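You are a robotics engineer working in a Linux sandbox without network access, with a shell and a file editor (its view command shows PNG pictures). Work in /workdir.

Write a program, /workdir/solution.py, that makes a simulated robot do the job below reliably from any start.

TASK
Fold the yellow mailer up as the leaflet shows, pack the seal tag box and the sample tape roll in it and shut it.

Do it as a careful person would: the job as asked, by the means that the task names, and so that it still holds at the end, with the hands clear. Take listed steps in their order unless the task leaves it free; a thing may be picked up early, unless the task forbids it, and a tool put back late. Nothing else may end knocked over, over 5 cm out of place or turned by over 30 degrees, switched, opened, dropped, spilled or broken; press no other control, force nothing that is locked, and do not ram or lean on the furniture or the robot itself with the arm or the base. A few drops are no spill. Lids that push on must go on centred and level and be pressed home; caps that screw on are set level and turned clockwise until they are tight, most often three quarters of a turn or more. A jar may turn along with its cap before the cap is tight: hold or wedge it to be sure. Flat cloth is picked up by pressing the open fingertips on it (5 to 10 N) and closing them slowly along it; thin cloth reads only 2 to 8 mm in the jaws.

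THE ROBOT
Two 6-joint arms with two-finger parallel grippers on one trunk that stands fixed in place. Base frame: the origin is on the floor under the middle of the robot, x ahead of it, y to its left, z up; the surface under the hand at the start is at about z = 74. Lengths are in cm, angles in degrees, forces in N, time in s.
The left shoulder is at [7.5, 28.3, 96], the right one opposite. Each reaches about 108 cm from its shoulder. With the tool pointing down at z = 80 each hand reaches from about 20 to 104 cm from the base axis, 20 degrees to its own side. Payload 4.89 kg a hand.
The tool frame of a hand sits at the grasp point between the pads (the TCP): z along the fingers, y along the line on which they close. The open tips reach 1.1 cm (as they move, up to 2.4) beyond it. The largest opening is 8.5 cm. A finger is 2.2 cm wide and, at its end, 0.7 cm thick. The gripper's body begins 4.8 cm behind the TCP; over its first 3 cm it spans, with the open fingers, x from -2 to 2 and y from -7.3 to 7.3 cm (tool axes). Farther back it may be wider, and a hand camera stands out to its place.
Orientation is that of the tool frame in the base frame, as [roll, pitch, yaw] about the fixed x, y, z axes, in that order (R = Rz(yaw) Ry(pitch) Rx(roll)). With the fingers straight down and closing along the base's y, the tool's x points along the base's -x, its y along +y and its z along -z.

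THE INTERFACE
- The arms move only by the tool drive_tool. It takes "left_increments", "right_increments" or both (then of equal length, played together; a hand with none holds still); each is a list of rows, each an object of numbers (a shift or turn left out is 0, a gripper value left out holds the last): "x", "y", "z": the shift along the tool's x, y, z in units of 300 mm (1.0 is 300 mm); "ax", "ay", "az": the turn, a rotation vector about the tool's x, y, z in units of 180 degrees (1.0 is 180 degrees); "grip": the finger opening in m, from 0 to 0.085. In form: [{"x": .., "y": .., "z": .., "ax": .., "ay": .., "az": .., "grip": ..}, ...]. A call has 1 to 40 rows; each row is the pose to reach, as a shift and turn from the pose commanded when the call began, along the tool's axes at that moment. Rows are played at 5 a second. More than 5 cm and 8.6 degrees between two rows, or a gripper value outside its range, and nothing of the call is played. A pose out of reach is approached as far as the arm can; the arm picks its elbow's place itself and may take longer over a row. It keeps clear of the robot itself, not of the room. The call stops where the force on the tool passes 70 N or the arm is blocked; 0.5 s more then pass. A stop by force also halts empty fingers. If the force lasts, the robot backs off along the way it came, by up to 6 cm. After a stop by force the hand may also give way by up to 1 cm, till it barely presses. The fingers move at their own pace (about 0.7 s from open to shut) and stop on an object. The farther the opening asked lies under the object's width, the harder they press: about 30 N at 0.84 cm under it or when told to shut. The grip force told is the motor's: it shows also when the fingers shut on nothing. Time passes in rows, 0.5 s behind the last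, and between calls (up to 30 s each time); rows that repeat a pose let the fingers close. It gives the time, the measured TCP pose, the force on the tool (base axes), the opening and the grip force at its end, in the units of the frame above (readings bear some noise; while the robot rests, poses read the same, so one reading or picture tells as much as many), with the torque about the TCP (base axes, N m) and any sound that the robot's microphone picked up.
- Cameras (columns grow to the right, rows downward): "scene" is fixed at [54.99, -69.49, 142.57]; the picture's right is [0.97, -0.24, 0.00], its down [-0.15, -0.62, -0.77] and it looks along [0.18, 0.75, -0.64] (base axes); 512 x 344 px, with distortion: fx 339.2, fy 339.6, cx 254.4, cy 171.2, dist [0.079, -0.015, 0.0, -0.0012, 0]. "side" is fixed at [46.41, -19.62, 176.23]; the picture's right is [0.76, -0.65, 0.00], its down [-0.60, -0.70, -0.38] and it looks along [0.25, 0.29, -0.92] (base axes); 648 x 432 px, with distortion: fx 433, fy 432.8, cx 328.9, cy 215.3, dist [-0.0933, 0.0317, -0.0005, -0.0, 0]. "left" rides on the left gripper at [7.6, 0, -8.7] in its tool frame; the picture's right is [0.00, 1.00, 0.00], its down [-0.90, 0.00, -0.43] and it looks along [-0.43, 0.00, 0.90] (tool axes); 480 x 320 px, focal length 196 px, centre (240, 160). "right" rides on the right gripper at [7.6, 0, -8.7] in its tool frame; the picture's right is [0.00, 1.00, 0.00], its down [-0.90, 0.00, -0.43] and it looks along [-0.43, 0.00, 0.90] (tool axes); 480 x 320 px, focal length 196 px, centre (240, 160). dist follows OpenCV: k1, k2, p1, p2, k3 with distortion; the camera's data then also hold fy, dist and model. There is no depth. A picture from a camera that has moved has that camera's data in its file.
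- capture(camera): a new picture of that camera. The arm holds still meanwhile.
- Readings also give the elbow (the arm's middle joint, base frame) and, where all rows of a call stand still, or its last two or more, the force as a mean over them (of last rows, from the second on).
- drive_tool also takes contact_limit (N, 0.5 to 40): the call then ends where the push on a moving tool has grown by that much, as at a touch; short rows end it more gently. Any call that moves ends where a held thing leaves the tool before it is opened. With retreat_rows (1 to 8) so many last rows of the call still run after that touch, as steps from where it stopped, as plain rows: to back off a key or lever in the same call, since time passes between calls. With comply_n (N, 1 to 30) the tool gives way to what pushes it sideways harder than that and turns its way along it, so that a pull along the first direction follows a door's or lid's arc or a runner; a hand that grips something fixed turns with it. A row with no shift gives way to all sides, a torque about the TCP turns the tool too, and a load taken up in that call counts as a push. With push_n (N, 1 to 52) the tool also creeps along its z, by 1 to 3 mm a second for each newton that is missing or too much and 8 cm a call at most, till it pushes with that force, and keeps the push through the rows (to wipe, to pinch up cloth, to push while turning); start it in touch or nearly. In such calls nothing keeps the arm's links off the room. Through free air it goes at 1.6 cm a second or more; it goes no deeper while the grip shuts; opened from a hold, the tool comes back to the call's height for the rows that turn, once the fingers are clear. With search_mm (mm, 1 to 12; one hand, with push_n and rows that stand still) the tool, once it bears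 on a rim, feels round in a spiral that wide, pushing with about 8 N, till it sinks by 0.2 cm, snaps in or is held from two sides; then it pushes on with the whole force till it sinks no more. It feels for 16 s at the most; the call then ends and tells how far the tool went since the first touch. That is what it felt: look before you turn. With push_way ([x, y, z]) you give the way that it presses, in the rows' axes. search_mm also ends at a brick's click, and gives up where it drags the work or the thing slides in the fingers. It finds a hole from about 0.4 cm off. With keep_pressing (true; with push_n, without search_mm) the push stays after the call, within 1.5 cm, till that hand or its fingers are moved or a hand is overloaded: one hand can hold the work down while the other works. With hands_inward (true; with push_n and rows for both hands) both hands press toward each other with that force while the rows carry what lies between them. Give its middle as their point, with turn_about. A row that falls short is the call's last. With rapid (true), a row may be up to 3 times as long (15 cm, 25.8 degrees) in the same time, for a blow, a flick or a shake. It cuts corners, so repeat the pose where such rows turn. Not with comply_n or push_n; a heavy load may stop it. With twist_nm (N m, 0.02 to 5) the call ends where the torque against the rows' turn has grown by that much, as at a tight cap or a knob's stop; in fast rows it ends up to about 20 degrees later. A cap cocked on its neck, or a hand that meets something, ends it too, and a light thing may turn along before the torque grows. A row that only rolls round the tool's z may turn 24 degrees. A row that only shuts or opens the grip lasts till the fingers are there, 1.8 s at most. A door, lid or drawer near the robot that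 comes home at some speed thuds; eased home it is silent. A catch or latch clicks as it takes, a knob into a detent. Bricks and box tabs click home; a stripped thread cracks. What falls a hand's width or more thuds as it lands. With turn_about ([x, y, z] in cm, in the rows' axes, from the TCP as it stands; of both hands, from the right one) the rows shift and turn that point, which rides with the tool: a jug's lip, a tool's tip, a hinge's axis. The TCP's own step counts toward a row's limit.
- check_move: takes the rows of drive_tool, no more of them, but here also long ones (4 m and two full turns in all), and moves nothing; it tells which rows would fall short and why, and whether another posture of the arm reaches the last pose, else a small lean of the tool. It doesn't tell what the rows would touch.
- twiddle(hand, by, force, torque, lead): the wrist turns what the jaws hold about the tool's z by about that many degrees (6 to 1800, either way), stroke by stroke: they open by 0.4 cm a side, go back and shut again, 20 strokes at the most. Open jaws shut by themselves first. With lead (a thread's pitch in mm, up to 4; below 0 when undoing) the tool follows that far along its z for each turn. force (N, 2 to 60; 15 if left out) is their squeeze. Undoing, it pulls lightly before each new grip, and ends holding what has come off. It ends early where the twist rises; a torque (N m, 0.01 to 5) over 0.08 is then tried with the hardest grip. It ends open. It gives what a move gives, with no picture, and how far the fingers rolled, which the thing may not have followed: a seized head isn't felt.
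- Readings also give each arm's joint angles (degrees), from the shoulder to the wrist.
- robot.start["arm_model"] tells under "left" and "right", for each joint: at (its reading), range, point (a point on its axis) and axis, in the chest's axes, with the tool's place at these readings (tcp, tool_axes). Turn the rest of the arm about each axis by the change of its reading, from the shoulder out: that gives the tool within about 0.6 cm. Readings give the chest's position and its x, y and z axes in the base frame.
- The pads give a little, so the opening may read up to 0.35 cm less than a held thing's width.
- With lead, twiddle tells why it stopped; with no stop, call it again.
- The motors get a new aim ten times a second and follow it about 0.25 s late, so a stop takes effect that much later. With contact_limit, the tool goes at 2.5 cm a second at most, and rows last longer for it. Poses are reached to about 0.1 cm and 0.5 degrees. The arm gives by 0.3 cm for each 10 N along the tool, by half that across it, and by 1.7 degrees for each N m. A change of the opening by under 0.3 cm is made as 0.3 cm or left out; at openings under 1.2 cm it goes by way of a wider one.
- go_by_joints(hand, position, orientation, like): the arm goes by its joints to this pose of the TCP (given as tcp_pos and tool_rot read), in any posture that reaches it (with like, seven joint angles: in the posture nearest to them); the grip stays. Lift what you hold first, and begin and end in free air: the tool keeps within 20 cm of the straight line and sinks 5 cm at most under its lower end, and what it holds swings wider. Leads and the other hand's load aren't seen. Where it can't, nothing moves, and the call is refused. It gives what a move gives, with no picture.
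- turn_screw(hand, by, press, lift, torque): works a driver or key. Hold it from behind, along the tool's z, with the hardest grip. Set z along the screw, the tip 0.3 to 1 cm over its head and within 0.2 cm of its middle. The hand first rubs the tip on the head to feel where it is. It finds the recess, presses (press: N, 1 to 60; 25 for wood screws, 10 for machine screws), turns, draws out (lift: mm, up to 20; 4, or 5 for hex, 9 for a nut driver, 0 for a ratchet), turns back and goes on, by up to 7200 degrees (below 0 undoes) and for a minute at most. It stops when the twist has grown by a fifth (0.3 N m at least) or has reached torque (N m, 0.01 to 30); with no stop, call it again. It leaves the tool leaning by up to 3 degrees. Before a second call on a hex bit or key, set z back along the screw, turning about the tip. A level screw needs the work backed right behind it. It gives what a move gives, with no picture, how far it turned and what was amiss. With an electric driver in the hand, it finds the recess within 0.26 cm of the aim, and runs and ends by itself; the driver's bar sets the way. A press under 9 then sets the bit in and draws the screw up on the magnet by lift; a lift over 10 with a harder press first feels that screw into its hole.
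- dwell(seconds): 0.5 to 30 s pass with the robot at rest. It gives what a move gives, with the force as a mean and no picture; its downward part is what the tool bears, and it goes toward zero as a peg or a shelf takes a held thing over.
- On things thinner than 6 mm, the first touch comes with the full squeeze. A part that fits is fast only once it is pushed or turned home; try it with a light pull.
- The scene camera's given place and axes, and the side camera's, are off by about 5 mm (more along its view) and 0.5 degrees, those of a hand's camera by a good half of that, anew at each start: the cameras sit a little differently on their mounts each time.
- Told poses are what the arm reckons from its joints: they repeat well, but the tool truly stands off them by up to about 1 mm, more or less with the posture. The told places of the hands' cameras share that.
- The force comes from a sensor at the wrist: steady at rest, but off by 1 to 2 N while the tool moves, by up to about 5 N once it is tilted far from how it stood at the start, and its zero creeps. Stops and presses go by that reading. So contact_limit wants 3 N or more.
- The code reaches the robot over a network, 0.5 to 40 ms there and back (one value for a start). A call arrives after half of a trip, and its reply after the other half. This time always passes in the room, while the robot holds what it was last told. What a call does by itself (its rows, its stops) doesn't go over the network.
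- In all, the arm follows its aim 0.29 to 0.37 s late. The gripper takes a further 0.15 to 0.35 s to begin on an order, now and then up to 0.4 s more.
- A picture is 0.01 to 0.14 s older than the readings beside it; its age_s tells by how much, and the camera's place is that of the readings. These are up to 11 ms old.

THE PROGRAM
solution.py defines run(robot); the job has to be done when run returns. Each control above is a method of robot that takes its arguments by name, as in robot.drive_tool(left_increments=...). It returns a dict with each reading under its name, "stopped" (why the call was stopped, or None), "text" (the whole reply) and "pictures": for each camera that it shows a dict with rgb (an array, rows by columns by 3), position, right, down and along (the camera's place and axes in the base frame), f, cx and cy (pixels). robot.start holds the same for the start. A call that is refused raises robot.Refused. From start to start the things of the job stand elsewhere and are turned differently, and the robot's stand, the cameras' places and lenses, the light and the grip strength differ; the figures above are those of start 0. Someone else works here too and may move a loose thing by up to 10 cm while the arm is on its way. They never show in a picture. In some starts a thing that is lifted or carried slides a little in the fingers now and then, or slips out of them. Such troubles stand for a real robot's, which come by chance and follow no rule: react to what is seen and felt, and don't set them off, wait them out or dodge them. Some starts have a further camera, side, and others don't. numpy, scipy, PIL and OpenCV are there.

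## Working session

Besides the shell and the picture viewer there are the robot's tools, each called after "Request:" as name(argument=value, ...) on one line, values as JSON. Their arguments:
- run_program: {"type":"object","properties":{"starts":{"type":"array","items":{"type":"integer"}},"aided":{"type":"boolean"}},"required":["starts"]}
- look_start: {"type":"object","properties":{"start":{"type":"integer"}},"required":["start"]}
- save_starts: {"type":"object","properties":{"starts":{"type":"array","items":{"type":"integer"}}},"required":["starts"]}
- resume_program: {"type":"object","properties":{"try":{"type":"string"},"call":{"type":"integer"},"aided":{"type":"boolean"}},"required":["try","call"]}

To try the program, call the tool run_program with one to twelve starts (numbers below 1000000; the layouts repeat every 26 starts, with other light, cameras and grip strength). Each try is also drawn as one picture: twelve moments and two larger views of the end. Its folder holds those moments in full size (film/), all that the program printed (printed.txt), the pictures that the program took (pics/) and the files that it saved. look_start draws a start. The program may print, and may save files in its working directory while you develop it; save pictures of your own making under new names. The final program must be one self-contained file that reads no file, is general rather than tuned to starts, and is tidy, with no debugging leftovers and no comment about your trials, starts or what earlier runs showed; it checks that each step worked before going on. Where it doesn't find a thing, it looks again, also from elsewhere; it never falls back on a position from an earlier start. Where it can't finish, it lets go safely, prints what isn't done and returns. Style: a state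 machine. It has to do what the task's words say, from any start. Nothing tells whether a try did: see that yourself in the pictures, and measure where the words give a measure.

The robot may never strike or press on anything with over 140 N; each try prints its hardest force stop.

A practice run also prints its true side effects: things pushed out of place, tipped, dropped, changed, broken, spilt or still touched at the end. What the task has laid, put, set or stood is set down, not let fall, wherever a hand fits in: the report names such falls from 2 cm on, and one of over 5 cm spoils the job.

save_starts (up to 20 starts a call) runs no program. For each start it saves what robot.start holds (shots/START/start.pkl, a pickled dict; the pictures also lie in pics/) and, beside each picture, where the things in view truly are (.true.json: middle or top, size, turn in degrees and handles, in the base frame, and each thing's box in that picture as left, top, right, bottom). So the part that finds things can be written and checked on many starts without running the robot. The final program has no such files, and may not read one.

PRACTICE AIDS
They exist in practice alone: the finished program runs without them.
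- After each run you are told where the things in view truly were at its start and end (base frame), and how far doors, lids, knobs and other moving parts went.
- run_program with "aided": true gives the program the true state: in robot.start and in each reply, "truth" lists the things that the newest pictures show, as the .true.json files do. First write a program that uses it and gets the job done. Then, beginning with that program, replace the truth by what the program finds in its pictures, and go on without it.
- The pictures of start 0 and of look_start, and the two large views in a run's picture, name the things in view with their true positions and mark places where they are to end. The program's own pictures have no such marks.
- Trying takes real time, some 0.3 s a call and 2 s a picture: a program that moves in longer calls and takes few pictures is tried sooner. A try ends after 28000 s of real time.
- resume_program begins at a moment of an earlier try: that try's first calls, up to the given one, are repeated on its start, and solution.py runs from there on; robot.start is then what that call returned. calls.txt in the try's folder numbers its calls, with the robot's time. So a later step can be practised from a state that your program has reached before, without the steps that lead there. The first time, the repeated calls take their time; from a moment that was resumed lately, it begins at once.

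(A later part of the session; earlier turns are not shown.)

Request:
run_program(starts=[300,301,302,303,304,305,306,307,308,309,310,311])

```text
start 300: the program ran to its end; ended at 714 s after 289 calls; force stops 0; side effects: none; picture: runs/056_start300/film.png
truly, at the start (base frame, cm): yellow mailer middle [78.9, -8.1, 74.1], turned 42.0 degrees; seal tag box middle [72.6, 24.1, 74.8], turned -99.0 degrees; yellow mailer inside top [78.6, -7.8, 74.3], turned 42.0 degrees; sample tape roll middle [72.0, -37.2, 74.9], turned -179.0 degrees; yellow mailer left inner wall middle [64.6, -20.8, 74.1], turned to -0.0 degrees (shut 90.0, open 0.0); yellow mailer left wall top middle [67.1, -18.6, 74.1], turned to -0.0 degrees (shut 90.0, open 0.0); yellow mailer tuck flap middle [62.9, 9.8, 74.1], turned to -0.0 degrees (shut 90.0, open 0.0); yellow mailer left outer wall middle [69.6, -16.3, 74.1], turned to -0.0 degrees (shut 90.0, open 0.0); yellow mailer left front ear middle [75.8, -21.6, 74.1], turned to -0.0 degrees (shut 90.0, open 0.0); yellow mailer lid middle [68.0, 4.1, 74.1], turned to -0.0 degrees (shut 90.0, open 0.0); yellow mailer left back ear middle [65.1, -9.6, 74.1], turned to 0.0 degrees (shut 90.0, open 0.0); yellow mailer left lid wing middle [60.3, -2.9, 74.1], turned to 0.0 degrees (shut 90.0, open 0.0); yellow mailer right lid wing middle [75.8, 11.0, 74.1], turned to 0.0 degrees (shut 90.0, open 0.0); yellow mailer back wall middle [73.4, -1.9, 74.1], turned to -0.0 degrees (shut 90.0, open 0.0); yellow mailer front wall middle [84.3, -14.2, 74.1], turned to 0.0 degrees (shut 90.0, open 0.0); yellow mailer right back ear middle [81.9, 5.4, 74.1], turned to 0.0 degrees (shut 90.0, open 0.0)
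truly, at the end (base frame, cm): yellow mailer middle [71.8, 0.4, 74.1], turned -91.0 degrees; seal tag box middle [72.3, 5.3, 75.1], turned 174.0 degrees; yellow mailer inside top [72.2, 0.4, 74.3], turned -91.0 degrees; sample tape roll middle [71.9, -1.6, 75.2], turned -180.0 degrees; yellow mailer right wall top middle [71.6, -8.6, 80.2], turned to 92.6 degrees (shut 90.0, open 0.0); yellow mailer left wall top middle [72.0, 9.4, 80.2], turned to 91.9 degrees (shut 90.0, open 0.0); yellow mailer right outer wall middle [71.6, -8.9, 77.2], turned to 89.6 degrees (shut 90.0, open 0.0); yellow mailer right back ear middle [74.4, -8.6, 77.0], turned to 89.5 degrees (shut 90.0, open 0.0); yellow mailer left outer wall middle [72.0, 9.8, 77.2], turned to 89.5 degrees (shut 90.0, open 0.0); yellow mailer left back ear middle [74.8, 9.4, 77.0], turned to 89.5 degrees (shut 90.0, open 0.0); yellow mailer right lid wing middle [71.7, -7.8, 77.8], turned to 89.0 degrees (shut 90.0, open 0.0); yellow mailer left lid wing middle [72.1, 8.7, 77.8], turned to 89.0 degrees (shut 90.0, open 0.0); yellow mailer right inner wall middle [71.6, -8.2, 77.3], turned to 86.7 degrees (shut 90.0, open 0.0); yellow mailer left inner wall middle [72.0, 9.1, 77.3], turned to 87.4 degrees (shut 90.0, open 0.0); yellow mailer right front ear middle [68.6, -8.5, 77.1], turned to 89.4 degrees (shut 90.0, open 0.0); yellow mailer left front ear middle [69.1, 9.5, 77.1], turned to 89.4 degrees (shut 90.0, open 0.0)
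truly, parts that move: yellow mailer left inner wall turns from 90 (shut) to 0 (open) degrees: -0 at the start, -0 to 110.2 on the way, 87.4 at the end; yellow mailer left wall top turns from 90 (shut) to 0 (open) degrees: -0 at the start, -0.2 to 98.1 on the way, 91.9 at the end; yellow mailer tuck flap turns from 90 (shut) to 0 (open) degrees: -0 at the start, -0 to 112.7 on the way, 88.1 at the end; yellow mailer left outer wall turns from 90 (shut) to 0 (open) degrees: -0 at the start, -0.1 to 90.4 on the way, 89.5 at the end; yellow mailer left front ear turns from 90 (shut) to 0 (open) degrees: -0 at the start, -0 to 154.9 on the way, 89.4 at the end; yellow mailer lid turns from 90 (shut) to 0 (open) degrees: -0 at the start, -8.4 to 91.5 on the way, 91.4 at the end; yellow mailer left back ear turns from 90 (shut) to 0 (open) degrees: 0 at the start, -58.1 to 149 on the way, 89.5 at the end; yellow mailer left lid wing turns from 90 (shut) to 0 (open) degrees: 0 at the start, 0 to 159 on the way, 89 at the end
The mailer is folded, packed and shut.

start 301: the program ran to its end; ended at 776 s after 309 calls; force stops 0; side effects: none; picture: runs/056_start301/film.png
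truly, at the start (base frame, cm): yellow mailer middle [78.1, 6.0, 74.1], turned -21.0 degrees; seal tag box middle [68.0, 34.6, 74.8], turned 118.0 degrees; yellow mailer inside top [78.2, 6.4, 74.3], turned -21.0 degrees; sample tape roll middle [81.6, -19.7, 74.9], turned 112.0 degrees; yellow mailer left inner wall middle [60.3, 13.0, 74.1], turned to -0.0 degrees (shut 90.0, open 0.0); yellow mailer left wall top middle [63.4, 11.8, 74.1], turned to -0.0 degrees (shut 90.0, open 0.0); yellow mailer left back ear middle [70.5, 17.6, 74.1], turned to 0.0 degrees (shut 90.0, open 0.0); yellow mailer left outer wall middle [66.5, 10.5, 74.1], turned to -0.0 degrees (shut 90.0, open 0.0); yellow mailer left lid wing middle [74.3, 25.0, 74.1], turned to 0.0 degrees (shut 90.0, open 0.0); yellow mailer left front ear middle [64.6, 2.6, 74.1], turned to -0.0 degrees (shut 90.0, open 0.0); yellow mailer back wall middle [81.0, 13.7, 74.1], turned to -0.0 degrees (shut 90.0, open 0.0); yellow mailer lid middle [84.0, 21.2, 74.1], turned to -0.0 degrees (shut 90.0, open 0.0); yellow mailer tuck flap middle [86.8, 28.3, 74.1], turned to -0.0 degrees (shut 90.0, open 0.0); yellow mailer front wall middle [75.1, -1.6, 74.1], turned to 0.0 degrees (shut 90.0, open 0.0)
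truly, at the end (base frame, cm): yellow mailer middle [68.1, 0.5, 74.1], turned -86.0 degrees; seal tag box middle [67.9, 5.6, 75.1], turned 179.0 degrees; yellow mailer inside top [68.5, 0.6, 74.3], turned -86.0 degrees; sample tape roll middle [68.0, -1.7, 75.2], turned 116.0 degrees; yellow mailer left wall top middle [67.4, 9.5, 80.2], turned to 91.7 degrees (shut 90.0, open 0.0); yellow mailer right wall top middle [68.7, -8.5, 80.2], turned to 92.6 degrees (shut 90.0, open 0.0); yellow mailer left outer wall middle [67.4, 9.9, 77.2], turned to 89.6 degrees (shut 90.0, open 0.0); yellow mailer left back ear middle [70.3, 9.7, 77.0], turned to 89.5 degrees (shut 90.0, open 0.0); yellow mailer right outer wall middle [68.7, -8.8, 77.2], turned to 89.6 degrees (shut 90.0, open 0.0); yellow mailer right back ear middle [71.5, -8.3, 77.0], turned to 89.5 degrees (shut 90.0, open 0.0); yellow mailer left lid wing middle [67.6, 8.7, 77.8], turned to 90.3 degrees (shut 90.0, open 0.0); yellow mailer left inner wall middle [67.5, 9.2, 77.3], turned to 87.6 degrees (shut 90.0, open 0.0); yellow mailer right lid wing middle [68.7, -7.6, 77.8], turned to 90.1 degrees (shut 90.0, open 0.0); yellow mailer right inner wall middle [68.6, -8.1, 77.3], turned to 86.7 degrees (shut 90.0, open 0.0); yellow mailer left front ear middle [64.5, 9.3, 77.1], turned to 89.4 degrees (shut 90.0, open 0.0); yellow mailer right front ear middle [65.7, -8.6, 77.1], turned to 89.4 degrees (shut 90.0, open 0.0)
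truly, parts that move: yellow mailer left inner wall turns from 90 (shut) to 0 (open) degrees: -0 at the start, -0 to 110 on the way, 87.6 at the end; yellow mailer left wall top turns from 90 (shut) to 0 (open) degrees: -0 at the start, -0.2 to 98.1 on the way, 91.7 at the end; yellow mailer left back ear turns from 90 (shut) to 0 (open) degrees: 0 at the start, -68.2 to 150.2 on the way, 89.5 at the end; yellow mailer left outer wall turns from 90 (shut) to 0 (open) degrees: -0 at the start, -0 to 90.4 on the way, 89.6 at the end; yellow mailer left lid wing turns from 90 (shut) to 0 (open) degrees: 0 at the start, 0 to 164.8 on the way, 90.3 at the end; yellow mailer left front ear turns from 90 (shut) to 0 (open) degrees: -0 at the start, -0 to 153.5 on the way, 89.4 at the end; yellow mailer back wall turns from 90 (shut) to 0 (open) degrees: -0 at the start, -0.1 to 159.4 on the way, 91.2 at the end; yellow mailer lid turns from 90 (shut) to 0 (open) degrees: -0 at the start, -26.4 to 91.5 on the way, 91.5 at the end
The mailer is folded, packed and shut.

start 302: the program ran to its end; ended at 666 s after 267 calls; force stops 0; side effects: none; picture: runs/056_start302/film.png
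truly, at the start (base frame, cm): yellow mailer middle [77.3, 0.6, 74.1], turned -143.0 degrees; seal tag box middle [71.7, 28.0, 74.8], turned 50.0 degrees; yellow mailer inside top [77.6, 0.2, 74.3], turned -143.0 degrees; sample tape roll middle [72.0, -41.9, 74.9], turned 125.0 degrees; yellow mailer right inner wall middle [62.2, -11.0, 74.1], turned to -0.0 degrees (shut 90.0, open 0.0); yellow mailer front wall middle [72.4, 7.1, 74.1], turned to 0.0 degrees (shut 90.0, open 0.0); yellow mailer right wall top middle [64.8, -9.0, 74.1], turned to -0.0 degrees (shut 90.0, open 0.0); yellow mailer right front ear middle [63.5, 0.1, 74.1], turned to -0.0 degrees (shut 90.0, open 0.0); yellow mailer right back ear middle [73.3, -12.7, 74.1], turned to 0.0 degrees (shut 90.0, open 0.0); yellow mailer left front ear middle [81.4, 13.8, 74.1], turned to -0.0 degrees (shut 90.0, open 0.0); yellow mailer right outer wall middle [67.5, -7.0, 74.1], turned to -0.0 degrees (shut 90.0, open 0.0); yellow mailer right lid wing middle [78.9, -18.7, 74.1], turned to 0.0 degrees (shut 90.0, open 0.0); yellow mailer left outer wall middle [87.2, 8.1, 74.1], turned to -0.0 degrees (shut 90.0, open 0.0); yellow mailer left wall top middle [89.9, 10.1, 74.1], turned to -0.0 degrees (shut 90.0, open 0.0); yellow mailer left inner wall middle [92.5, 12.1, 74.1], turned to -0.0 degrees (shut 90.0, open 0.0); yellow mailer back wall middle [82.3, -6.0, 74.1], turned to -0.0 degrees (shut 90.0, open 0.0)
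truly, at the end (base frame, cm): yellow mailer middle [66.5, 0.6, 74.1], turned -90.0 degrees; seal tag box middle [67.0, 5.5, 75.1], turned -5.0 degrees; yellow mailer inside top [66.9, 0.6, 74.3], turned -90.0 degrees; sample tape roll middle [66.7, -1.5, 75.2], turned 124.0 degrees; yellow mailer left wall top middle [66.4, 9.6, 80.2], turned to 92.0 degrees (shut 90.0, open 0.0); yellow mailer right wall top middle [66.5, -8.5, 80.2], turned to 91.8 degrees (shut 90.0, open 0.0); yellow mailer left outer wall middle [66.4, 9.9, 77.2], turned to 89.5 degrees (shut 90.0, open 0.0); yellow mailer left back ear middle [69.3, 9.6, 77.0], turned to 89.5 degrees (shut 90.0, open 0.0); yellow mailer right outer wall middle [66.5, -8.8, 77.2], turned to 89.5 degrees (shut 90.0, open 0.0); yellow mailer right back ear middle [69.3, -8.4, 77.0], turned to 89.5 degrees (shut 90.0, open 0.0); yellow mailer left lid wing middle [66.6, 8.8, 77.8], turned to 89.0 degrees (shut 90.0, open 0.0); yellow mailer right lid wing middle [66.6, -7.7, 77.8], turned to 89.2 degrees (shut 90.0, open 0.0); yellow mailer left inner wall middle [66.4, 9.2, 77.3], turned to 87.3 degrees (shut 90.0, open 0.0); yellow mailer right inner wall middle [66.5, -8.1, 77.3], turned to 87.5 degrees (shut 90.0, open 0.0); yellow mailer left front ear middle [63.5, 9.6, 77.1], turned to 89.4 degrees (shut 90.0, open 0.0); yellow mailer right front ear middle [63.6, -8.5, 77.1], turned to 89.4 degrees (shut 90.0, open 0.0)
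truly, parts that move: yellow mailer right inner wall turns from 90 (shut) to 0 (open) degrees: -0 at the start, -0 to 110.7 on the way, 87.5 at the end; yellow mailer front wall turns from 90 (shut) to 0 (open) degrees: 0 at the start, 0 to 98.4 on the way, 89.2 at the end; yellow mailer right wall top turns from 90 (shut) to 0 (open) degrees: -0 at the start, -0 to 97.8 on the way, 91.8 at the end; yellow mailer right front ear turns from 90 (shut) to 0 (open) degrees: -0 at the start, -0 to 155.8 on the way, 89.4 at the end; yellow mailer right back ear turns from 90 (shut) to 0 (open) degrees: 0 at the start, -63.8 to 149.1 on the way, 89.5 at the end; yellow mailer left front ear turns from 90 (shut) to 0 (open) degrees: -0 at the start, -0 to 150.8 on the way, 89.4 at the end; yellow mailer right outer wall turns from 90 (shut) to 0 (open) degrees: -0 at the start, -0 to 90.4 on the way, 89.5 at the end; yellow mailer right lid wing turns from 90 (shut) to 0 (open) degrees: 0 at the start, 0 to 160.2 on the way, 89.2 at the end
The mailer is folded, packed and shut.

start 303: the program ran to its end; ended at 779 s after 309 calls; force stops 0; side effects: none; picture: runs/056_start303/film.png
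truly, at the start (base frame, cm): yellow mailer middle [73.3, 2.7, 74.1], turned -93.0 degrees; seal tag box middle [83.5, 32.9, 74.8], turned -37.0 degrees; yellow mailer inside top [73.7, 2.7, 74.3], turned -93.0 degrees; sample tape roll middle [74.7, -29.5, 74.9], turned -14.0 degrees; yellow mailer left front ear middle [65.8, 14.3, 74.1], turned to -0.0 degrees (shut 90.0, open 0.0); yellow mailer left inner wall middle [74.2, 21.7, 74.1], turned to -0.0 degrees (shut 90.0, open 0.0); yellow mailer left wall top middle [74.0, 18.4, 74.1], turned to -0.0 degrees (shut 90.0, open 0.0); yellow mailer right front ear middle [64.7, -8.2, 74.1], turned to -0.0 degrees (shut 90.0, open 0.0); yellow mailer left outer wall middle [73.9, 15.1, 74.1], turned to -0.0 degrees (shut 90.0, open 0.0); yellow mailer right inner wall middle [72.4, -16.4, 74.1], turned to -0.0 degrees (shut 90.0, open 0.0); yellow mailer right wall top middle [72.6, -13.1, 74.1], turned to -0.0 degrees (shut 90.0, open 0.0); yellow mailer right outer wall middle [72.7, -9.7, 74.1], turned to -0.0 degrees (shut 90.0, open 0.0); yellow mailer front wall middle [65.1, 3.1, 74.1], turned to 0.0 degrees (shut 90.0, open 0.0); yellow mailer left back ear middle [81.9, 13.5, 74.1], turned to 0.0 degrees (shut 90.0, open 0.0); yellow mailer right back ear middle [80.8, -8.9, 74.1], turned to 0.0 degrees (shut 90.0, open 0.0)
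truly, at the end (base frame, cm): yellow mailer middle [69.9, 0.8, 74.1], turned -88.0 degrees; seal tag box middle [69.8, 6.2, 75.1], turned -2.0 degrees; yellow mailer inside top [70.3, 0.8, 74.3], turned -88.0 degrees; sample tape roll middle [70.1, -1.1, 75.2], turned -12.0 degrees; yellow mailer right wall top middle [70.2, -8.2, 80.2], turned to 92.1 degrees (shut 90.0, open 0.0); yellow mailer left wall top middle [69.7, 9.8, 80.2], turned to 92.1 degrees (shut 90.0, open 0.0); yellow mailer right outer wall middle [70.2, -8.5, 77.2], turned to 89.5 degrees (shut 90.0, open 0.0); yellow mailer right back ear middle [73.0, -8.1, 77.0], turned to 89.5 degrees (shut 90.0, open 0.0); yellow mailer left outer wall middle [69.7, 10.2, 77.2], turned to 89.5 degrees (shut 90.0, open 0.0); yellow mailer left back ear middle [72.5, 9.9, 77.0], turned to 89.5 degrees (shut 90.0, open 0.0); yellow mailer right lid wing middle [70.3, -7.4, 77.8], turned to 89.1 degrees (shut 90.0, open 0.0); yellow mailer right inner wall middle [70.2, -7.8, 77.3], turned to 87.2 degrees (shut 90.0, open 0.0); yellow mailer left lid wing middle [69.8, 9.1, 77.8], turned to 89.0 degrees (shut 90.0, open 0.0); yellow mailer left inner wall middle [69.7, 9.5, 77.3], turned to 87.2 degrees (shut 90.0, open 0.0); yellow mailer right front ear middle [67.3, -8.3, 77.1], turned to 89.4 degrees (shut 90.0, open 0.0); yellow mailer left front ear middle [66.8, 9.7, 77.1], turned to 89.4 degrees (shut 90.0, open 0.0)
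truly, parts that move: yellow mailer left front ear turns from 90 (shut) to 0 (open) degrees: -0 at the start, -0 to 155.4 on the way, 89.4 at the end; yellow mailer left inner wall turns from 90 (shut) to 0 (open) degrees: -0 at the start, -0 to 110.1 on the way, 87.2 at the end; yellow mailer left wall top turns from 90 (shut) to 0 (open) degrees: -0 at the start, -0.2 to 98.1 on the way, 92.1 at the end; yellow mailer right front ear turns from 90 (shut) to 0 (open) degrees: -0 at the start, -0 to 154.6 on the way, 89.4 at the end; yellow mailer left outer wall turns from 90 (shut) to 0 (open) degrees: -0 at the start, -0 to 90.4 on the way, 89.5 at the end; yellow mailer right inner wall turns from 90 (shut) to 0 (open) degrees: -0 at the start, -0 to 110.7 on the way, 87.2 at the end; yellow mailer right wall top turns from 90 (shut) to 0 (open) degrees: -0 at the start, -0 to 93.7 on the way, 92.1 at the end; yellow mailer right outer wall turns from 90 (shut) to 0 (open) degrees: -0 at the start, -0 to 90.4 on the way, 89.5 at the end
The mailer is folded, packed and shut.

start 304: the program ran to its end; ended at 640 s after 255 calls; force stops 0; side effects: none; picture: runs/056_start304/film.png
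truly, at the start (base frame, cm): yellow mailer middle [77.0, -3.5, 74.1], turned -52.0 degrees; seal tag box middle [78.9, 32.7, 74.8], turned -6.0 degrees; yellow mailer inside top [77.4, -3.3, 74.3], turned -52.0 degrees; sample tape roll middle [72.4, -32.1, 74.9], turned 155.0 degrees; yellow mailer right front ear middle [77.7, -17.3, 74.1], turned to -0.0 degrees (shut 90.0, open 0.0); yellow mailer left inner wall middle [65.2, 11.5, 74.1], turned to -0.0 degrees (shut 90.0, open 0.0); yellow mailer front wall middle [70.6, -8.6, 74.1], turned to 0.0 degrees (shut 90.0, open 0.0); yellow mailer left wall top middle [67.3, 8.9, 74.1], turned to -0.0 degrees (shut 90.0, open 0.0); yellow mailer left outer wall middle [69.4, 6.2, 74.1], turned to -0.0 degrees (shut 90.0, open 0.0); yellow mailer left front ear middle [63.8, 0.4, 74.1], turned to -0.0 degrees (shut 90.0, open 0.0); yellow mailer right outer wall middle [84.7, -13.2, 74.1], turned to -0.0 degrees (shut 90.0, open 0.0); yellow mailer right wall top middle [86.8, -15.9, 74.1], turned to -0.0 degrees (shut 90.0, open 0.0); yellow mailer right inner wall middle [88.8, -18.5, 74.1], turned to -0.0 degrees (shut 90.0, open 0.0); yellow mailer left back ear middle [76.4, 10.3, 74.1], turned to 0.0 degrees (shut 90.0, open 0.0); yellow mailer left lid wing middle [83.4, 14.7, 74.1], turned to 0.0 degrees (shut 90.0, open 0.0)
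truly, at the end (base frame, cm): yellow mailer middle [66.8, 0.5, 74.1], turned -91.0 degrees; seal tag box middle [67.3, 5.5, 75.1], turned -5.0 degrees; yellow mailer inside top [67.2, 0.5, 74.3], turned -91.0 degrees; sample tape roll middle [67.2, -1.4, 75.2], turned 154.0 degrees; yellow mailer left wall top middle [67.0, 9.5, 80.2], turned to 91.9 degrees (shut 90.0, open 0.0); yellow mailer right wall top middle [66.5, -8.5, 80.2], turned to 91.7 degrees (shut 90.0, open 0.0); yellow mailer left outer wall middle [67.0, 9.9, 77.2], turned to 89.5 degrees (shut 90.0, open 0.0); yellow mailer left back ear middle [69.8, 9.4, 77.0], turned to 89.5 degrees (shut 90.0, open 0.0); yellow mailer right back ear middle [69.4, -8.6, 77.0], turned to 89.5 degrees (shut 90.0, open 0.0); yellow mailer right outer wall middle [66.5, -8.8, 77.2], turned to 89.5 degrees (shut 90.0, open 0.0); yellow mailer left lid wing middle [67.1, 8.7, 77.8], turned to 89.1 degrees (shut 90.0, open 0.0); yellow mailer right lid wing middle [66.7, -7.7, 77.8], turned to 90.7 degrees (shut 90.0, open 0.0); yellow mailer left inner wall middle [67.0, 9.1, 77.3], turned to 87.4 degrees (shut 90.0, open 0.0); yellow mailer right inner wall middle [66.6, -8.1, 77.3], turned to 87.6 degrees (shut 90.0, open 0.0); yellow mailer left front ear middle [64.1, 9.6, 77.1], turned to 89.4 degrees (shut 90.0, open 0.0); yellow mailer right front ear middle [63.6, -8.4, 77.1], turned to 89.4 degrees (shut 90.0, open 0.0)
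truly, parts that move: yellow mailer right front ear turns from 90 (shut) to 0 (open) degrees: -0 at the start, -0 to 152.4 on the way, 89.4 at the end; yellow mailer left inner wall turns from 90 (shut) to 0 (open) degrees: -0 at the start, -0 to 110.2 on the way, 87.4 at the end; yellow mailer front wall turns from 90 (shut) to 0 (open) degrees: 0 at the start, 0 to 100 on the way, 89.2 at the end; yellow mailer left wall top turns from 90 (shut) to 0 (open) degrees: -0 at the start, -0.2 to 98.1 on the way, 91.9 at the end; yellow mailer left outer wall turns from 90 (shut) to 0 (open) degrees: -0 at the start, -0 to 90.4 on the way, 89.5 at the end; yellow mailer left front ear turns from 90 (shut) to 0 (open) degrees: -0 at the start, -0 to 157.4 on the way, 89.4 at the end; yellow mailer right outer wall turns from 90 (shut) to 0 (open) degrees: -0 at the start, -0 to 90.4 on the way, 89.5 at the end; yellow mailer right wall top turns from 90 (shut) to 0 (open) degrees: -0 at the start, -0 to 97.6 on the way, 91.7 at the end
The mailer is folded, packed and shut.

start 305: the program ran to its end; ended at 696 s after 286 calls; force stops 0; side effects: none; picture: runs/056_start305/film.png
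truly, at the start (base frame, cm): yellow mailer middle [78.0, 8.0, 74.1], turned -103.0 degrees; seal tag box middle [68.1, 27.9, 74.8], turned 145.0 degrees; yellow mailer inside top [78.4, 7.9, 74.3], turned -103.0 degrees; sample tape roll middle [78.1, -21.2, 74.9], turned -95.0 degrees; yellow mailer right inner wall middle [73.8, -10.6, 74.1], turned to -0.0 degrees (shut 90.0, open 0.0); yellow mailer right wall top middle [74.6, -7.4, 74.1], turned to -0.0 degrees (shut 90.0, open 0.0); yellow mailer right front ear middle [67.7, -1.2, 74.1], turned to -0.0 degrees (shut 90.0, open 0.0); yellow mailer right outer wall middle [75.3, -4.1, 74.1], turned to -0.0 degrees (shut 90.0, open 0.0); yellow mailer left front ear middle [72.7, 20.8, 74.1], turned to -0.0 degrees (shut 90.0, open 0.0); yellow mailer right back ear middle [83.4, -4.7, 74.1], turned to 0.0 degrees (shut 90.0, open 0.0); yellow mailer left wall top middle [81.5, 23.4, 74.1], turned to -0.0 degrees (shut 90.0, open 0.0); yellow mailer left inner wall middle [82.3, 26.6, 74.1], turned to -0.0 degrees (shut 90.0, open 0.0); yellow mailer left outer wall middle [80.8, 20.1, 74.1], turned to -0.0 degrees (shut 90.0, open 0.0); yellow mailer front wall middle [70.1, 9.8, 74.1], turned to 0.0 degrees (shut 90.0, open 0.0); yellow mailer right lid wing middle [91.6, -5.7, 74.1], turned to 0.0 degrees (shut 90.0, open 0.0); yellow mailer back wall middle [86.1, 6.2, 74.1], turned to -0.0 degrees (shut 90.0, open 0.0)
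truly, at the end (base frame, cm): yellow mailer middle [66.4, 0.5, 74.1], turned -91.0 degrees; seal tag box middle [67.3, 5.8, 75.1], turned -180.0 degrees; yellow mailer inside top [66.8, 0.5, 74.3], turned -91.0 degrees; sample tape roll middle [67.0, -1.6, 75.2], turned -96.0 degrees; yellow mailer left wall top middle [66.6, 9.5, 80.2], turned to 91.5 degrees (shut 90.0, open 0.0); yellow mailer right wall top middle [66.3, -8.5, 80.2], turned to 92.4 degrees (shut 90.0, open 0.0); yellow mailer left outer wall middle [66.6, 9.9, 77.2], turned to 89.5 degrees (shut 90.0, open 0.0); yellow mailer left back ear middle [69.4, 9.5, 77.0], turned to 89.5 degrees (shut 90.0, open 0.0); yellow mailer right back ear middle [69.2, -8.5, 77.0], turned to 89.5 degrees (shut 90.0, open 0.0); yellow mailer right outer wall middle [66.3, -8.8, 77.2], turned to 89.6 degrees (shut 90.0, open 0.0); yellow mailer left lid wing middle [66.7, 8.8, 77.8], turned to 89.0 degrees (shut 90.0, open 0.0); yellow mailer left inner wall middle [66.5, 9.2, 77.3], turned to 87.8 degrees (shut 90.0, open 0.0); yellow mailer right lid wing middle [66.5, -7.6, 77.8], turned to 91.0 degrees (shut 90.0, open 0.0); yellow mailer right inner wall middle [66.3, -8.1, 77.3], turned to 87.0 degrees (shut 90.0, open 0.0); yellow mailer left front ear middle [63.6, 9.6, 77.1], turned to 89.4 degrees (shut 90.0, open 0.0); yellow mailer right front ear middle [63.4, -8.4, 77.1], turned to 89.4 degrees (shut 90.0, open 0.0)
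truly, parts that move: yellow mailer right inner wall turns from 90 (shut) to 0 (open) degrees: -0 at the start, -0 to 109.8 on the way, 87 at the end; yellow mailer right wall top turns from 90 (shut) to 0 (open) degrees: -0 at the start, -0 to 97.6 on the way, 92.4 at the end; yellow mailer right front ear turns from 90 (shut) to 0 (open) degrees: -0 at the start, -0 to 150.5 on the way, 89.4 at the end; yellow mailer right outer wall turns from 90 (shut) to 0 (open) degrees: -0 at the start, -0 to 90.4 on the way, 89.6 at the end; yellow mailer left front ear turns from 90 (shut) to 0 (open) degrees: -0 at the start, -0 to 156.4 on the way, 89.4 at the end; yellow mailer right back ear turns from 90 (shut) to 0 (open) degrees: 0 at the start, -61.8 to 147.7 on the way, 89.5 at the end; yellow mailer left wall top turns from 90 (shut) to 0 (open) degrees: -0 at the start, -0.2 to 98 on the way, 91.5 at the end; yellow mailer left inner wall turns from 90 (shut) to 0 (open) degrees: -0 at the start, -0 to 110.1 on the way, 87.8 at the end
The mailer is folded, packed and shut.

start 306: the program ran to its end; ended at 738 s after 297 calls; force stops 0; side effects: none; picture: runs/056_start306/film.png
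truly, at the start (base frame, cm): yellow mailer middle [72.1, -21.9, 74.1], turned -55.0 degrees; seal tag box middle [73.3, 15.3, 74.8], turned 178.0 degrees; yellow mailer inside top [72.4, -21.7, 74.3], turned -55.0 degrees; sample tape roll middle [69.4, -49.8, 74.9], turned -142.0 degrees; yellow mailer left inner wall middle [61.1, -6.4, 74.1], turned to -0.0 degrees (shut 90.0, open 0.0); yellow mailer left wall top middle [63.0, -9.1, 74.1], turned to -0.0 degrees (shut 90.0, open 0.0); yellow mailer left back ear middle [72.2, -8.1, 74.1], turned to 0.0 degrees (shut 90.0, open 0.0); yellow mailer left outer wall middle [64.9, -11.8, 74.1], turned to -0.0 degrees (shut 90.0, open 0.0); yellow mailer front wall middle [65.4, -26.7, 74.1], turned to 0.0 degrees (shut 90.0, open 0.0); yellow mailer left lid wing middle [79.3, -4.0, 74.1], turned to 0.0 degrees (shut 90.0, open 0.0); yellow mailer right front ear middle [72.1, -35.8, 74.1], turned to -0.0 degrees (shut 90.0, open 0.0); yellow mailer left front ear middle [59.0, -17.4, 74.1], turned to -0.0 degrees (shut 90.0, open 0.0); yellow mailer back wall middle [78.8, -17.2, 74.1], turned to -0.0 degrees (shut 90.0, open 0.0); yellow mailer right outer wall middle [79.3, -32.0, 74.1], turned to -0.0 degrees (shut 90.0, open 0.0); yellow mailer lid middle [85.4, -12.5, 74.1], turned to -0.0 degrees (shut 90.0, open 0.0); yellow mailer right wall top middle [81.3, -34.8, 74.1], turned to -0.0 degrees (shut 90.0, open 0.0)
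truly, at the end (base frame, cm): yellow mailer middle [66.8, 0.4, 74.1], turned -88.0 degrees; seal tag box middle [67.1, 5.4, 75.1], turned 178.0 degrees; sample tape roll middle [67.0, -1.7, 75.2], turned -154.0 degrees; yellow mailer left wall top middle [66.5, 9.4, 80.2], turned to 91.9 degrees (shut 90.0, open 0.0); yellow mailer right wall top middle [67.1, -8.6, 80.2], turned to 92.3 degrees (shut 90.0, open 0.0); yellow mailer left outer wall middle [66.5, 9.8, 77.2], turned to 89.5 degrees (shut 90.0, open 0.0); yellow mailer left back ear middle [69.3, 9.5, 77.0], turned to 89.5 degrees (shut 90.0, open 0.0); yellow mailer right back ear middle [69.9, -8.5, 77.0], turned to 89.5 degrees (shut 90.0, open 0.0); yellow mailer right outer wall middle [67.1, -8.9, 77.2], turned to 89.6 degrees (shut 90.0, open 0.0); yellow mailer left lid wing middle [66.7, 8.6, 77.8], turned to 89.9 degrees (shut 90.0, open 0.0); yellow mailer right lid wing middle [67.2, -7.8, 77.8], turned to 89.0 degrees (shut 90.0, open 0.0); yellow mailer left inner wall middle [66.5, 9.1, 77.3], turned to 87.4 degrees (shut 90.0, open 0.0); yellow mailer right inner wall middle [67.1, -8.2, 77.3], turned to 87.0 degrees (shut 90.0, open 0.0); yellow mailer left front ear middle [63.6, 9.3, 77.1], turned to 89.4 degrees (shut 90.0, open 0.0); yellow mailer right front ear middle [64.1, -8.7, 77.1], turned to 89.4 degrees (shut 90.0, open 0.0); yellow mailer lid middle [66.8, 0.4, 80.0], turned to 91.4 degrees (shut 90.0, open 0.0)
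truly, parts that move: yellow mailer left inner wall turns from 90 (shut) to 0 (open) degrees: -0 at the start, -0 to 110.3 on the way, 87.4 at the end; yellow mailer left wall top turns from 90 (shut) to 0 (open) degrees: -0 at the start, -0.2 to 98.1 on the way, 91.9 at the end; yellow mailer left back ear turns from 90 (shut) to 0 (open) degrees: 0 at the start, -60.3 to 150.5 on the way, 89.5 at the end; yellow mailer left outer wall turns from 90 (shut) to 0 (open) degrees: -0 at the start, -0 to 90.4 on the way, 89.5 at the end; yellow mailer front wall turns from 90 (shut) to 0 (open) degrees: 0 at the start, 0 to 102 on the way, 89.2 at the end; yellow mailer left lid wing turns from 90 (shut) to 0 (open) degrees: 0 at the start, 0 to 164 on the way, 89.9 at the end; yellow mailer right front ear turns from 90 (shut) to 0 (open) degrees: -0 at the start, -0 to 156.6 on the way, 89.4 at the end; yellow mailer left front ear turns from 90 (shut) to 0 (open) degrees: -0 at the start, -0 to 153.3 on the way, 89.4 at the end
The mailer is folded, packed and shut.

start 307: the program ran to its end; ended at 686 s after 267 calls; force stops 0; side effects: none; picture: runs/056_start307/film.png
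truly, at the start (base frame, cm): yellow mailer middle [78.4, -7.1, 74.1], turned -41.0 degrees; seal tag box middle [81.9, 35.5, 74.8], turned -163.0 degrees; yellow mailer inside top [78.7, -6.8, 74.3], turned -41.0 degrees; sample tape roll middle [74.1, -26.4, 74.9], turned 6.0 degrees; yellow mailer front wall middle [73.1, -13.3, 74.1], turned to 0.0 degrees (shut 90.0, open 0.0); yellow mailer right front ear middle [81.8, -20.5, 74.1], turned to -0.0 degrees (shut 90.0, open 0.0); yellow mailer left inner wall middle [63.9, 5.3, 74.1], turned to -0.0 degrees (shut 90.0, open 0.0); yellow mailer left front ear middle [64.7, -5.9, 74.1], turned to -0.0 degrees (shut 90.0, open 0.0); yellow mailer left wall top middle [66.4, 3.2, 74.1], turned to -0.0 degrees (shut 90.0, open 0.0); yellow mailer left outer wall middle [69.0, 1.0, 74.1], turned to -0.0 degrees (shut 90.0, open 0.0); yellow mailer right outer wall middle [87.9, -15.1, 74.1], turned to -0.0 degrees (shut 90.0, open 0.0); yellow mailer left back ear middle [75.1, 6.4, 74.1], turned to 0.0 degrees (shut 90.0, open 0.0); yellow mailer right wall top middle [90.4, -17.3, 74.1], turned to -0.0 degrees (shut 90.0, open 0.0); yellow mailer right inner wall middle [92.9, -19.5, 74.1], turned to -0.0 degrees (shut 90.0, open 0.0); yellow mailer left lid wing middle [81.1, 12.1, 74.1], turned to 0.0 degrees (shut 90.0, open 0.0)
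truly, at the end (base frame, cm): yellow mailer middle [66.5, 0.4, 74.1], turned -90.0 degrees; seal tag box middle [66.7, 5.4, 75.1], turned 176.0 degrees; yellow mailer inside top [66.9, 0.4, 74.3], turned -90.0 degrees; sample tape roll middle [66.7, -1.5, 75.2], turned 7.0 degrees; yellow mailer left wall top middle [66.4, 9.5, 80.2], turned to 92.6 degrees (shut 90.0, open 0.0); yellow mailer right wall top middle [66.5, -8.6, 80.2], turned to 92.6 degrees (shut 90.0, open 0.0); yellow mailer left outer wall middle [66.4, 9.8, 77.2], turned to 89.6 degrees (shut 90.0, open 0.0); yellow mailer left back ear middle [69.3, 9.5, 77.0], turned to 89.5 degrees (shut 90.0, open 0.0); yellow mailer right back ear middle [69.3, -8.6, 77.0], turned to 89.5 degrees (shut 90.0, open 0.0); yellow mailer right outer wall middle [66.5, -8.9, 77.2], turned to 89.6 degrees (shut 90.0, open 0.0); yellow mailer left lid wing middle [66.6, 8.7, 77.8], turned to 89.1 degrees (shut 90.0, open 0.0); yellow mailer right lid wing middle [66.6, -7.8, 77.8], turned to 89.0 degrees (shut 90.0, open 0.0); yellow mailer left inner wall middle [66.4, 9.1, 77.3], turned to 86.7 degrees (shut 90.0, open 0.0); yellow mailer right inner wall middle [66.5, -8.2, 77.3], turned to 86.8 degrees (shut 90.0, open 0.0); yellow mailer left front ear middle [63.5, 9.4, 77.1], turned to 89.4 degrees (shut 90.0, open 0.0); yellow mailer right front ear middle [63.6, -8.6, 77.1], turned to 89.4 degrees (shut 90.0, open 0.0)
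truly, parts that move: yellow mailer front wall turns from 90 (shut) to 0 (open) degrees: 0 at the start, 0 to 100.3 on the way, 89.2 at the end; yellow mailer right front ear turns from 90 (shut) to 0 (open) degrees: -0 at the start, -0 to 153.7 on the way, 89.4 at the end; yellow mailer left inner wall turns from 90 (shut) to 0 (open) degrees: -0 at the start, -0 to 110.4 on the way, 86.7 at the end; yellow mailer left front ear turns from 90 (shut) to 0 (open) degrees: -0 at the start, -0 to 152.7 on the way, 89.4 at the end; yellow mailer left wall top turns from 90 (shut) to 0 (open) degrees: -0 at the start, -0.2 to 98.2 on the way, 92.6 at the end; yellow mailer left outer wall turns from 90 (shut) to 0 (open) degrees: -0 at the start, -0 to 90.4 on the way, 89.6 at the end; yellow mailer right outer wall turns from 90 (shut) to 0 (open) degrees: -0 at the start, -0 to 90.4 on the way, 89.6 at the end; yellow mailer left back ear turns from 90 (shut) to 0 (open) degrees: 0 at the start, -61.3 to 150.6 on the way, 89.5 at the end
The mailer is folded, packed and shut.

start 308: the program ran to its end; ended at 673 s after 268 calls; force stops 0; side effects: none; picture: runs/056_start308/film.png
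truly, at the start (base frame, cm): yellow mailer middle [69.5, -23.5, 74.1], turned -23.0 degrees; seal tag box middle [61.6, 10.1, 74.8], turned -50.0 degrees; yellow mailer inside top [69.7, -23.1, 74.3], turned -23.0 degrees; sample tape roll middle [66.5, -45.5, 74.9], turned -140.0 degrees; yellow mailer left lid wing middle [66.4, -4.4, 74.1], turned to 0.0 degrees (shut 90.0, open 0.0); yellow mailer left back ear middle [62.4, -11.6, 74.1], turned to 0.0 degrees (shut 90.0, open 0.0); yellow mailer left inner wall middle [52.0, -15.9, 74.1], turned to -0.0 degrees (shut 90.0, open 0.0); yellow mailer left wall top middle [55.0, -17.2, 74.1], turned to -0.0 degrees (shut 90.0, open 0.0); yellow mailer left outer wall middle [58.1, -18.6, 74.1], turned to -0.0 degrees (shut 90.0, open 0.0); yellow mailer front wall middle [66.3, -31.0, 74.1], turned to 0.0 degrees (shut 90.0, open 0.0); yellow mailer lid middle [76.0, -8.6, 74.1], turned to -0.0 degrees (shut 90.0, open 0.0); yellow mailer tuck flap middle [79.0, -1.5, 74.1], turned to -0.0 degrees (shut 90.0, open 0.0); yellow mailer right front ear middle [76.7, -35.3, 74.1], turned to -0.0 degrees (shut 90.0, open 0.0); yellow mailer back wall middle [72.8, -15.9, 74.1], turned to -0.0 degrees (shut 90.0, open 0.0); yellow mailer left front ear middle [56.0, -26.4, 74.1], turned to -0.0 degrees (shut 90.0, open 0.0)
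truly, at the end (base frame, cm): yellow mailer middle [61.4, 0.5, 74.1], turned -90.0 degrees; seal tag box middle [61.6, 5.5, 75.1], turned -5.0 degrees; yellow mailer inside top [61.8, 0.5, 74.3], turned -90.0 degrees; sample tape roll middle [61.6, -1.5, 75.2], turned -140.0 degrees; yellow mailer left wall top middle [61.5, 9.5, 80.2], turned to 92.5 degrees (shut 90.0, open 0.0); yellow mailer right wall top middle [61.4, -8.5, 80.2], turned to 92.5 degrees (shut 90.0, open 0.0); yellow mailer left back ear middle [64.3, 9.5, 77.0], turned to 89.5 degrees (shut 90.0, open 0.0); yellow mailer left outer wall middle [61.5, 9.8, 77.2], turned to 89.6 degrees (shut 90.0, open 0.0); yellow mailer right outer wall middle [61.4, -8.9, 77.2], turned to 89.6 degrees (shut 90.0, open 0.0); yellow mailer right back ear middle [64.2, -8.5, 77.0], turned to 89.5 degrees (shut 90.0, open 0.0); yellow mailer left lid wing middle [61.6, 8.7, 77.8], turned to 89.0 degrees (shut 90.0, open 0.0); yellow mailer right lid wing middle [61.5, -7.7, 77.8], turned to 89.8 degrees (shut 90.0, open 0.0); yellow mailer left inner wall middle [61.5, 9.1, 77.3], turned to 86.8 degrees (shut 90.0, open 0.0); yellow mailer right inner wall middle [61.4, -8.2, 77.3], turned to 86.8 degrees (shut 90.0, open 0.0); yellow mailer left front ear middle [58.6, 9.5, 77.1], turned to 89.4 degrees (shut 90.0, open 0.0); yellow mailer right front ear middle [58.5, -8.5, 77.1], turned to 89.4 degrees (shut 90.0, open 0.0)
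truly, parts that move: yellow mailer left lid wing turns from 90 (shut) to 0 (open) degrees: 0 at the start, -0.1 to 162.3 on the way, 89 at the end; yellow mailer left back ear turns from 90 (shut) to 0 (open) degrees: 0 at the start, -59.4 to 150.5 on the way, 89.5 at the end; yellow mailer left inner wall turns from 90 (shut) to 0 (open) degrees: -0 at the start, -0 to 110 on the way, 86.8 at the end; yellow mailer left wall top turns from 90 (shut) to 0 (open) degrees: -0 at the start, -0.2 to 98.1 on the way, 92.5 at the end; yellow mailer left outer wall turns from 90 (shut) to 0 (open) degrees: -0 at the start, -0 to 90.4 on the way, 89.6 at the end; yellow mailer front wall turns from 90 (shut) to 0 (open) degrees: 0 at the start, 0 to 99.6 on the way, 89.2 at the end; yellow mailer lid turns from 90 (shut) to 0 (open) degrees: -0 at the start, -9 to 91.5 on the way, 91.4 at the end; yellow mailer tuck flap turns from 90 (shut) to 0 (open) degrees: -0 at the start, -0 to 111.7 on the way, 88.1 at the end
The mailer is folded, packed and shut.

start 309: the program ran to its end; ended at 669 s after 267 calls; force stops 0; side effects: none; picture: runs/056_start309/film.png
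truly, at the start (base frame, cm): yellow mailer middle [76.6, -15.7, 74.1], turned -40.0 degrees; seal tag box middle [78.0, 20.3, 74.8], turned 121.0 degrees; yellow mailer inside top [76.9, -15.4, 74.3], turned -40.0 degrees; sample tape roll middle [73.4, -45.1, 74.9], turned -119.0 degrees; yellow mailer left inner wall middle [62.0, -3.5, 74.1], turned to -0.0 degrees (shut 90.0, open 0.0); yellow mailer left wall top middle [64.5, -5.6, 74.1], turned to -0.0 degrees (shut 90.0, open 0.0); yellow mailer left outer wall middle [67.1, -7.8, 74.1], turned to -0.0 degrees (shut 90.0, open 0.0); yellow mailer left back ear middle [73.1, -2.3, 74.1], turned to 0.0 degrees (shut 90.0, open 0.0); yellow mailer left front ear middle [62.8, -14.7, 74.1], turned to -0.0 degrees (shut 90.0, open 0.0); yellow mailer left lid wing middle [79.0, 3.4, 74.1], turned to 0.0 degrees (shut 90.0, open 0.0); yellow mailer front wall middle [71.4, -22.0, 74.1], turned to 0.0 degrees (shut 90.0, open 0.0); yellow mailer back wall middle [81.9, -9.4, 74.1], turned to -0.0 degrees (shut 90.0, open 0.0); yellow mailer right front ear middle [80.2, -29.1, 74.1], turned to -0.0 degrees (shut 90.0, open 0.0); yellow mailer lid middle [87.0, -3.2, 74.1], turned to -0.0 degrees (shut 90.0, open 0.0)
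truly, at the end (base frame, cm): yellow mailer middle [66.8, 0.3, 74.1], turned -89.0 degrees; seal tag box middle [67.1, 5.2, 75.1], turned 177.0 degrees; yellow mailer inside top [67.2, 0.3, 74.3], turned -89.0 degrees; sample tape roll middle [66.9, -1.9, 75.2], turned -119.0 degrees; yellow mailer left wall top middle [66.7, 9.3, 80.2], turned to 92.7 degrees (shut 90.0, open 0.0); yellow mailer right wall top middle [66.9, -8.7, 80.2], turned to 91.6 degrees (shut 90.0, open 0.0); yellow mailer left outer wall middle [66.7, 9.6, 77.2], turned to 89.6 degrees (shut 90.0, open 0.0); yellow mailer left back ear middle [69.5, 9.3, 77.0], turned to 89.5 degrees (shut 90.0, open 0.0); yellow mailer right back ear middle [69.7, -8.7, 77.0], turned to 89.5 degrees (shut 90.0, open 0.0); yellow mailer right outer wall middle [66.9, -9.1, 77.2], turned to 89.5 degrees (shut 90.0, open 0.0); yellow mailer left lid wing middle [66.8, 8.5, 77.8], turned to 89.5 degrees (shut 90.0, open 0.0); yellow mailer right lid wing middle [67.0, -7.9, 77.8], turned to 89.3 degrees (shut 90.0, open 0.0); yellow mailer left inner wall middle [66.7, 8.9, 77.3], turned to 86.6 degrees (shut 90.0, open 0.0); yellow mailer right inner wall middle [66.9, -8.3, 77.3], turned to 87.7 degrees (shut 90.0, open 0.0); yellow mailer left front ear middle [63.8, 9.3, 77.1], turned to 89.4 degrees (shut 90.0, open 0.0); yellow mailer right front ear middle [64.0, -8.7, 77.1], turned to 89.4 degrees (shut 90.0, open 0.0)
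truly, parts that move: yellow mailer left inner wall turns from 90 (shut) to 0 (open) degrees: -0 at the start, -0 to 109.9 on the way, 86.6 at the end; yellow mailer left wall top turns from 90 (shut) to 0 (open) degrees: -0 at the start, -0.2 to 98.1 on the way, 92.7 at the end; yellow mailer left outer wall turns from 90 (shut) to 0 (open) degrees: -0 at the start, -0 to 90.4 on the way, 89.6 at the end; yellow mailer left back ear turns from 90 (shut) to 0 (open) degrees: 0 at the start, -55.3 to 146.9 on the way, 89.5 at the end; yellow mailer left front ear turns from 90 (shut) to 0 (open) degrees: -0 at the start, -0 to 155.9 on the way, 89.4 at the end; yellow mailer left lid wing turns from 90 (shut) to 0 (open) degrees: 0 at the start, 0 to 163.4 on the way, 89.5 at the end; yellow mailer front wall turns from 90 (shut) to 0 (open) degrees: 0 at the start, 0 to 100.9 on the way, 89.2 at the end; yellow mailer back wall turns from 90 (shut) to 0 (open) degrees: -0 at the start, -0 to 155.9 on the way, 91.1 at the end
The mailer is folded, packed and shut.

start 310: the program ran to its end; ended at 676 s after 262 calls; force stops 0; side effects: none; picture: runs/056_start310/film.png
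truly, at the start (base frame, cm): yellow mailer middle [78.5, 7.2, 74.1], turned -161.0 degrees; seal tag box middle [82.0, 35.7, 74.8], turned 46.0 degrees; yellow mailer inside top [78.6, 6.9, 74.3], turned -161.0 degrees; sample tape roll middle [79.3, -34.6, 74.9], turned -94.0 degrees; yellow mailer right lid wing middle [74.0, -11.6, 74.1], turned to 0.0 degrees (shut 90.0, open 0.0); yellow mailer tuck flap middle [86.4, -15.3, 74.1], turned to -0.0 degrees (shut 90.0, open 0.0); yellow mailer right back ear middle [70.6, -4.1, 74.1], turned to 0.0 degrees (shut 90.0, open 0.0); yellow mailer lid middle [83.9, -8.1, 74.1], turned to -0.0 degrees (shut 90.0, open 0.0); yellow mailer right front ear middle [65.2, 11.1, 74.1], turned to -0.0 degrees (shut 90.0, open 0.0); yellow mailer front wall middle [75.8, 14.9, 74.1], turned to 0.0 degrees (shut 90.0, open 0.0); yellow mailer back wall middle [81.2, -0.5, 74.1], turned to -0.0 degrees (shut 90.0, open 0.0); yellow mailer right wall top middle [63.6, 2.0, 74.1], turned to -0.0 degrees (shut 90.0, open 0.0); yellow mailer right inner wall middle [60.5, 0.9, 74.1], turned to -0.0 degrees (shut 90.0, open 0.0); yellow mailer right outer wall middle [66.8, 3.1, 74.1], turned to -0.0 degrees (shut 90.0, open 0.0); yellow mailer left lid wing middle [93.7, -4.6, 74.1], turned to 0.0 degrees (shut 90.0, open 0.0); yellow mailer left front ear middle [86.4, 18.6, 74.1], turned to -0.0 degrees (shut 90.0, open 0.0)
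truly, at the end (base frame, cm): yellow mailer middle [66.6, 1.3, 74.1], turned -89.0 degrees; seal tag box middle [66.8, 6.4, 75.1], turned -3.0 degrees; yellow mailer inside top [67.0, 1.3, 74.3], turned -89.0 degrees; sample tape roll middle [66.8, -0.7, 75.2], turned -93.0 degrees; yellow mailer right wall top middle [66.8, -7.7, 80.2], turned to 92.5 degrees (shut 90.0, open 0.0); yellow mailer left wall top middle [66.4, 10.3, 80.2], turned to 92.7 degrees (shut 90.0, open 0.0); yellow mailer right outer wall middle [66.8, -8.1, 77.2], turned to 89.6 degrees (shut 90.0, open 0.0); yellow mailer right back ear middle [69.7, -7.6, 77.0], turned to 89.5 degrees (shut 90.0, open 0.0); yellow mailer left outer wall middle [66.4, 10.7, 77.2], turned to 89.6 degrees (shut 90.0, open 0.0); yellow mailer left back ear middle [69.3, 10.4, 77.0], turned to 89.5 degrees (shut 90.0, open 0.0); yellow mailer right lid wing middle [66.9, -6.9, 77.8], turned to 89.0 degrees (shut 90.0, open 0.0); yellow mailer left lid wing middle [66.6, 9.5, 77.8], turned to 89.0 degrees (shut 90.0, open 0.0); yellow mailer right inner wall middle [66.8, -7.3, 77.3], turned to 86.8 degrees (shut 90.0, open 0.0); yellow mailer left inner wall middle [66.5, 9.9, 77.3], turned to 86.6 degrees (shut 90.0, open 0.0); yellow mailer right front ear middle [63.9, -7.8, 77.1], turned to 89.4 degrees (shut 90.0, open 0.0); yellow mailer left front ear middle [63.5, 10.2, 77.1], turned to 89.4 degrees (shut 90.0, open 0.0)
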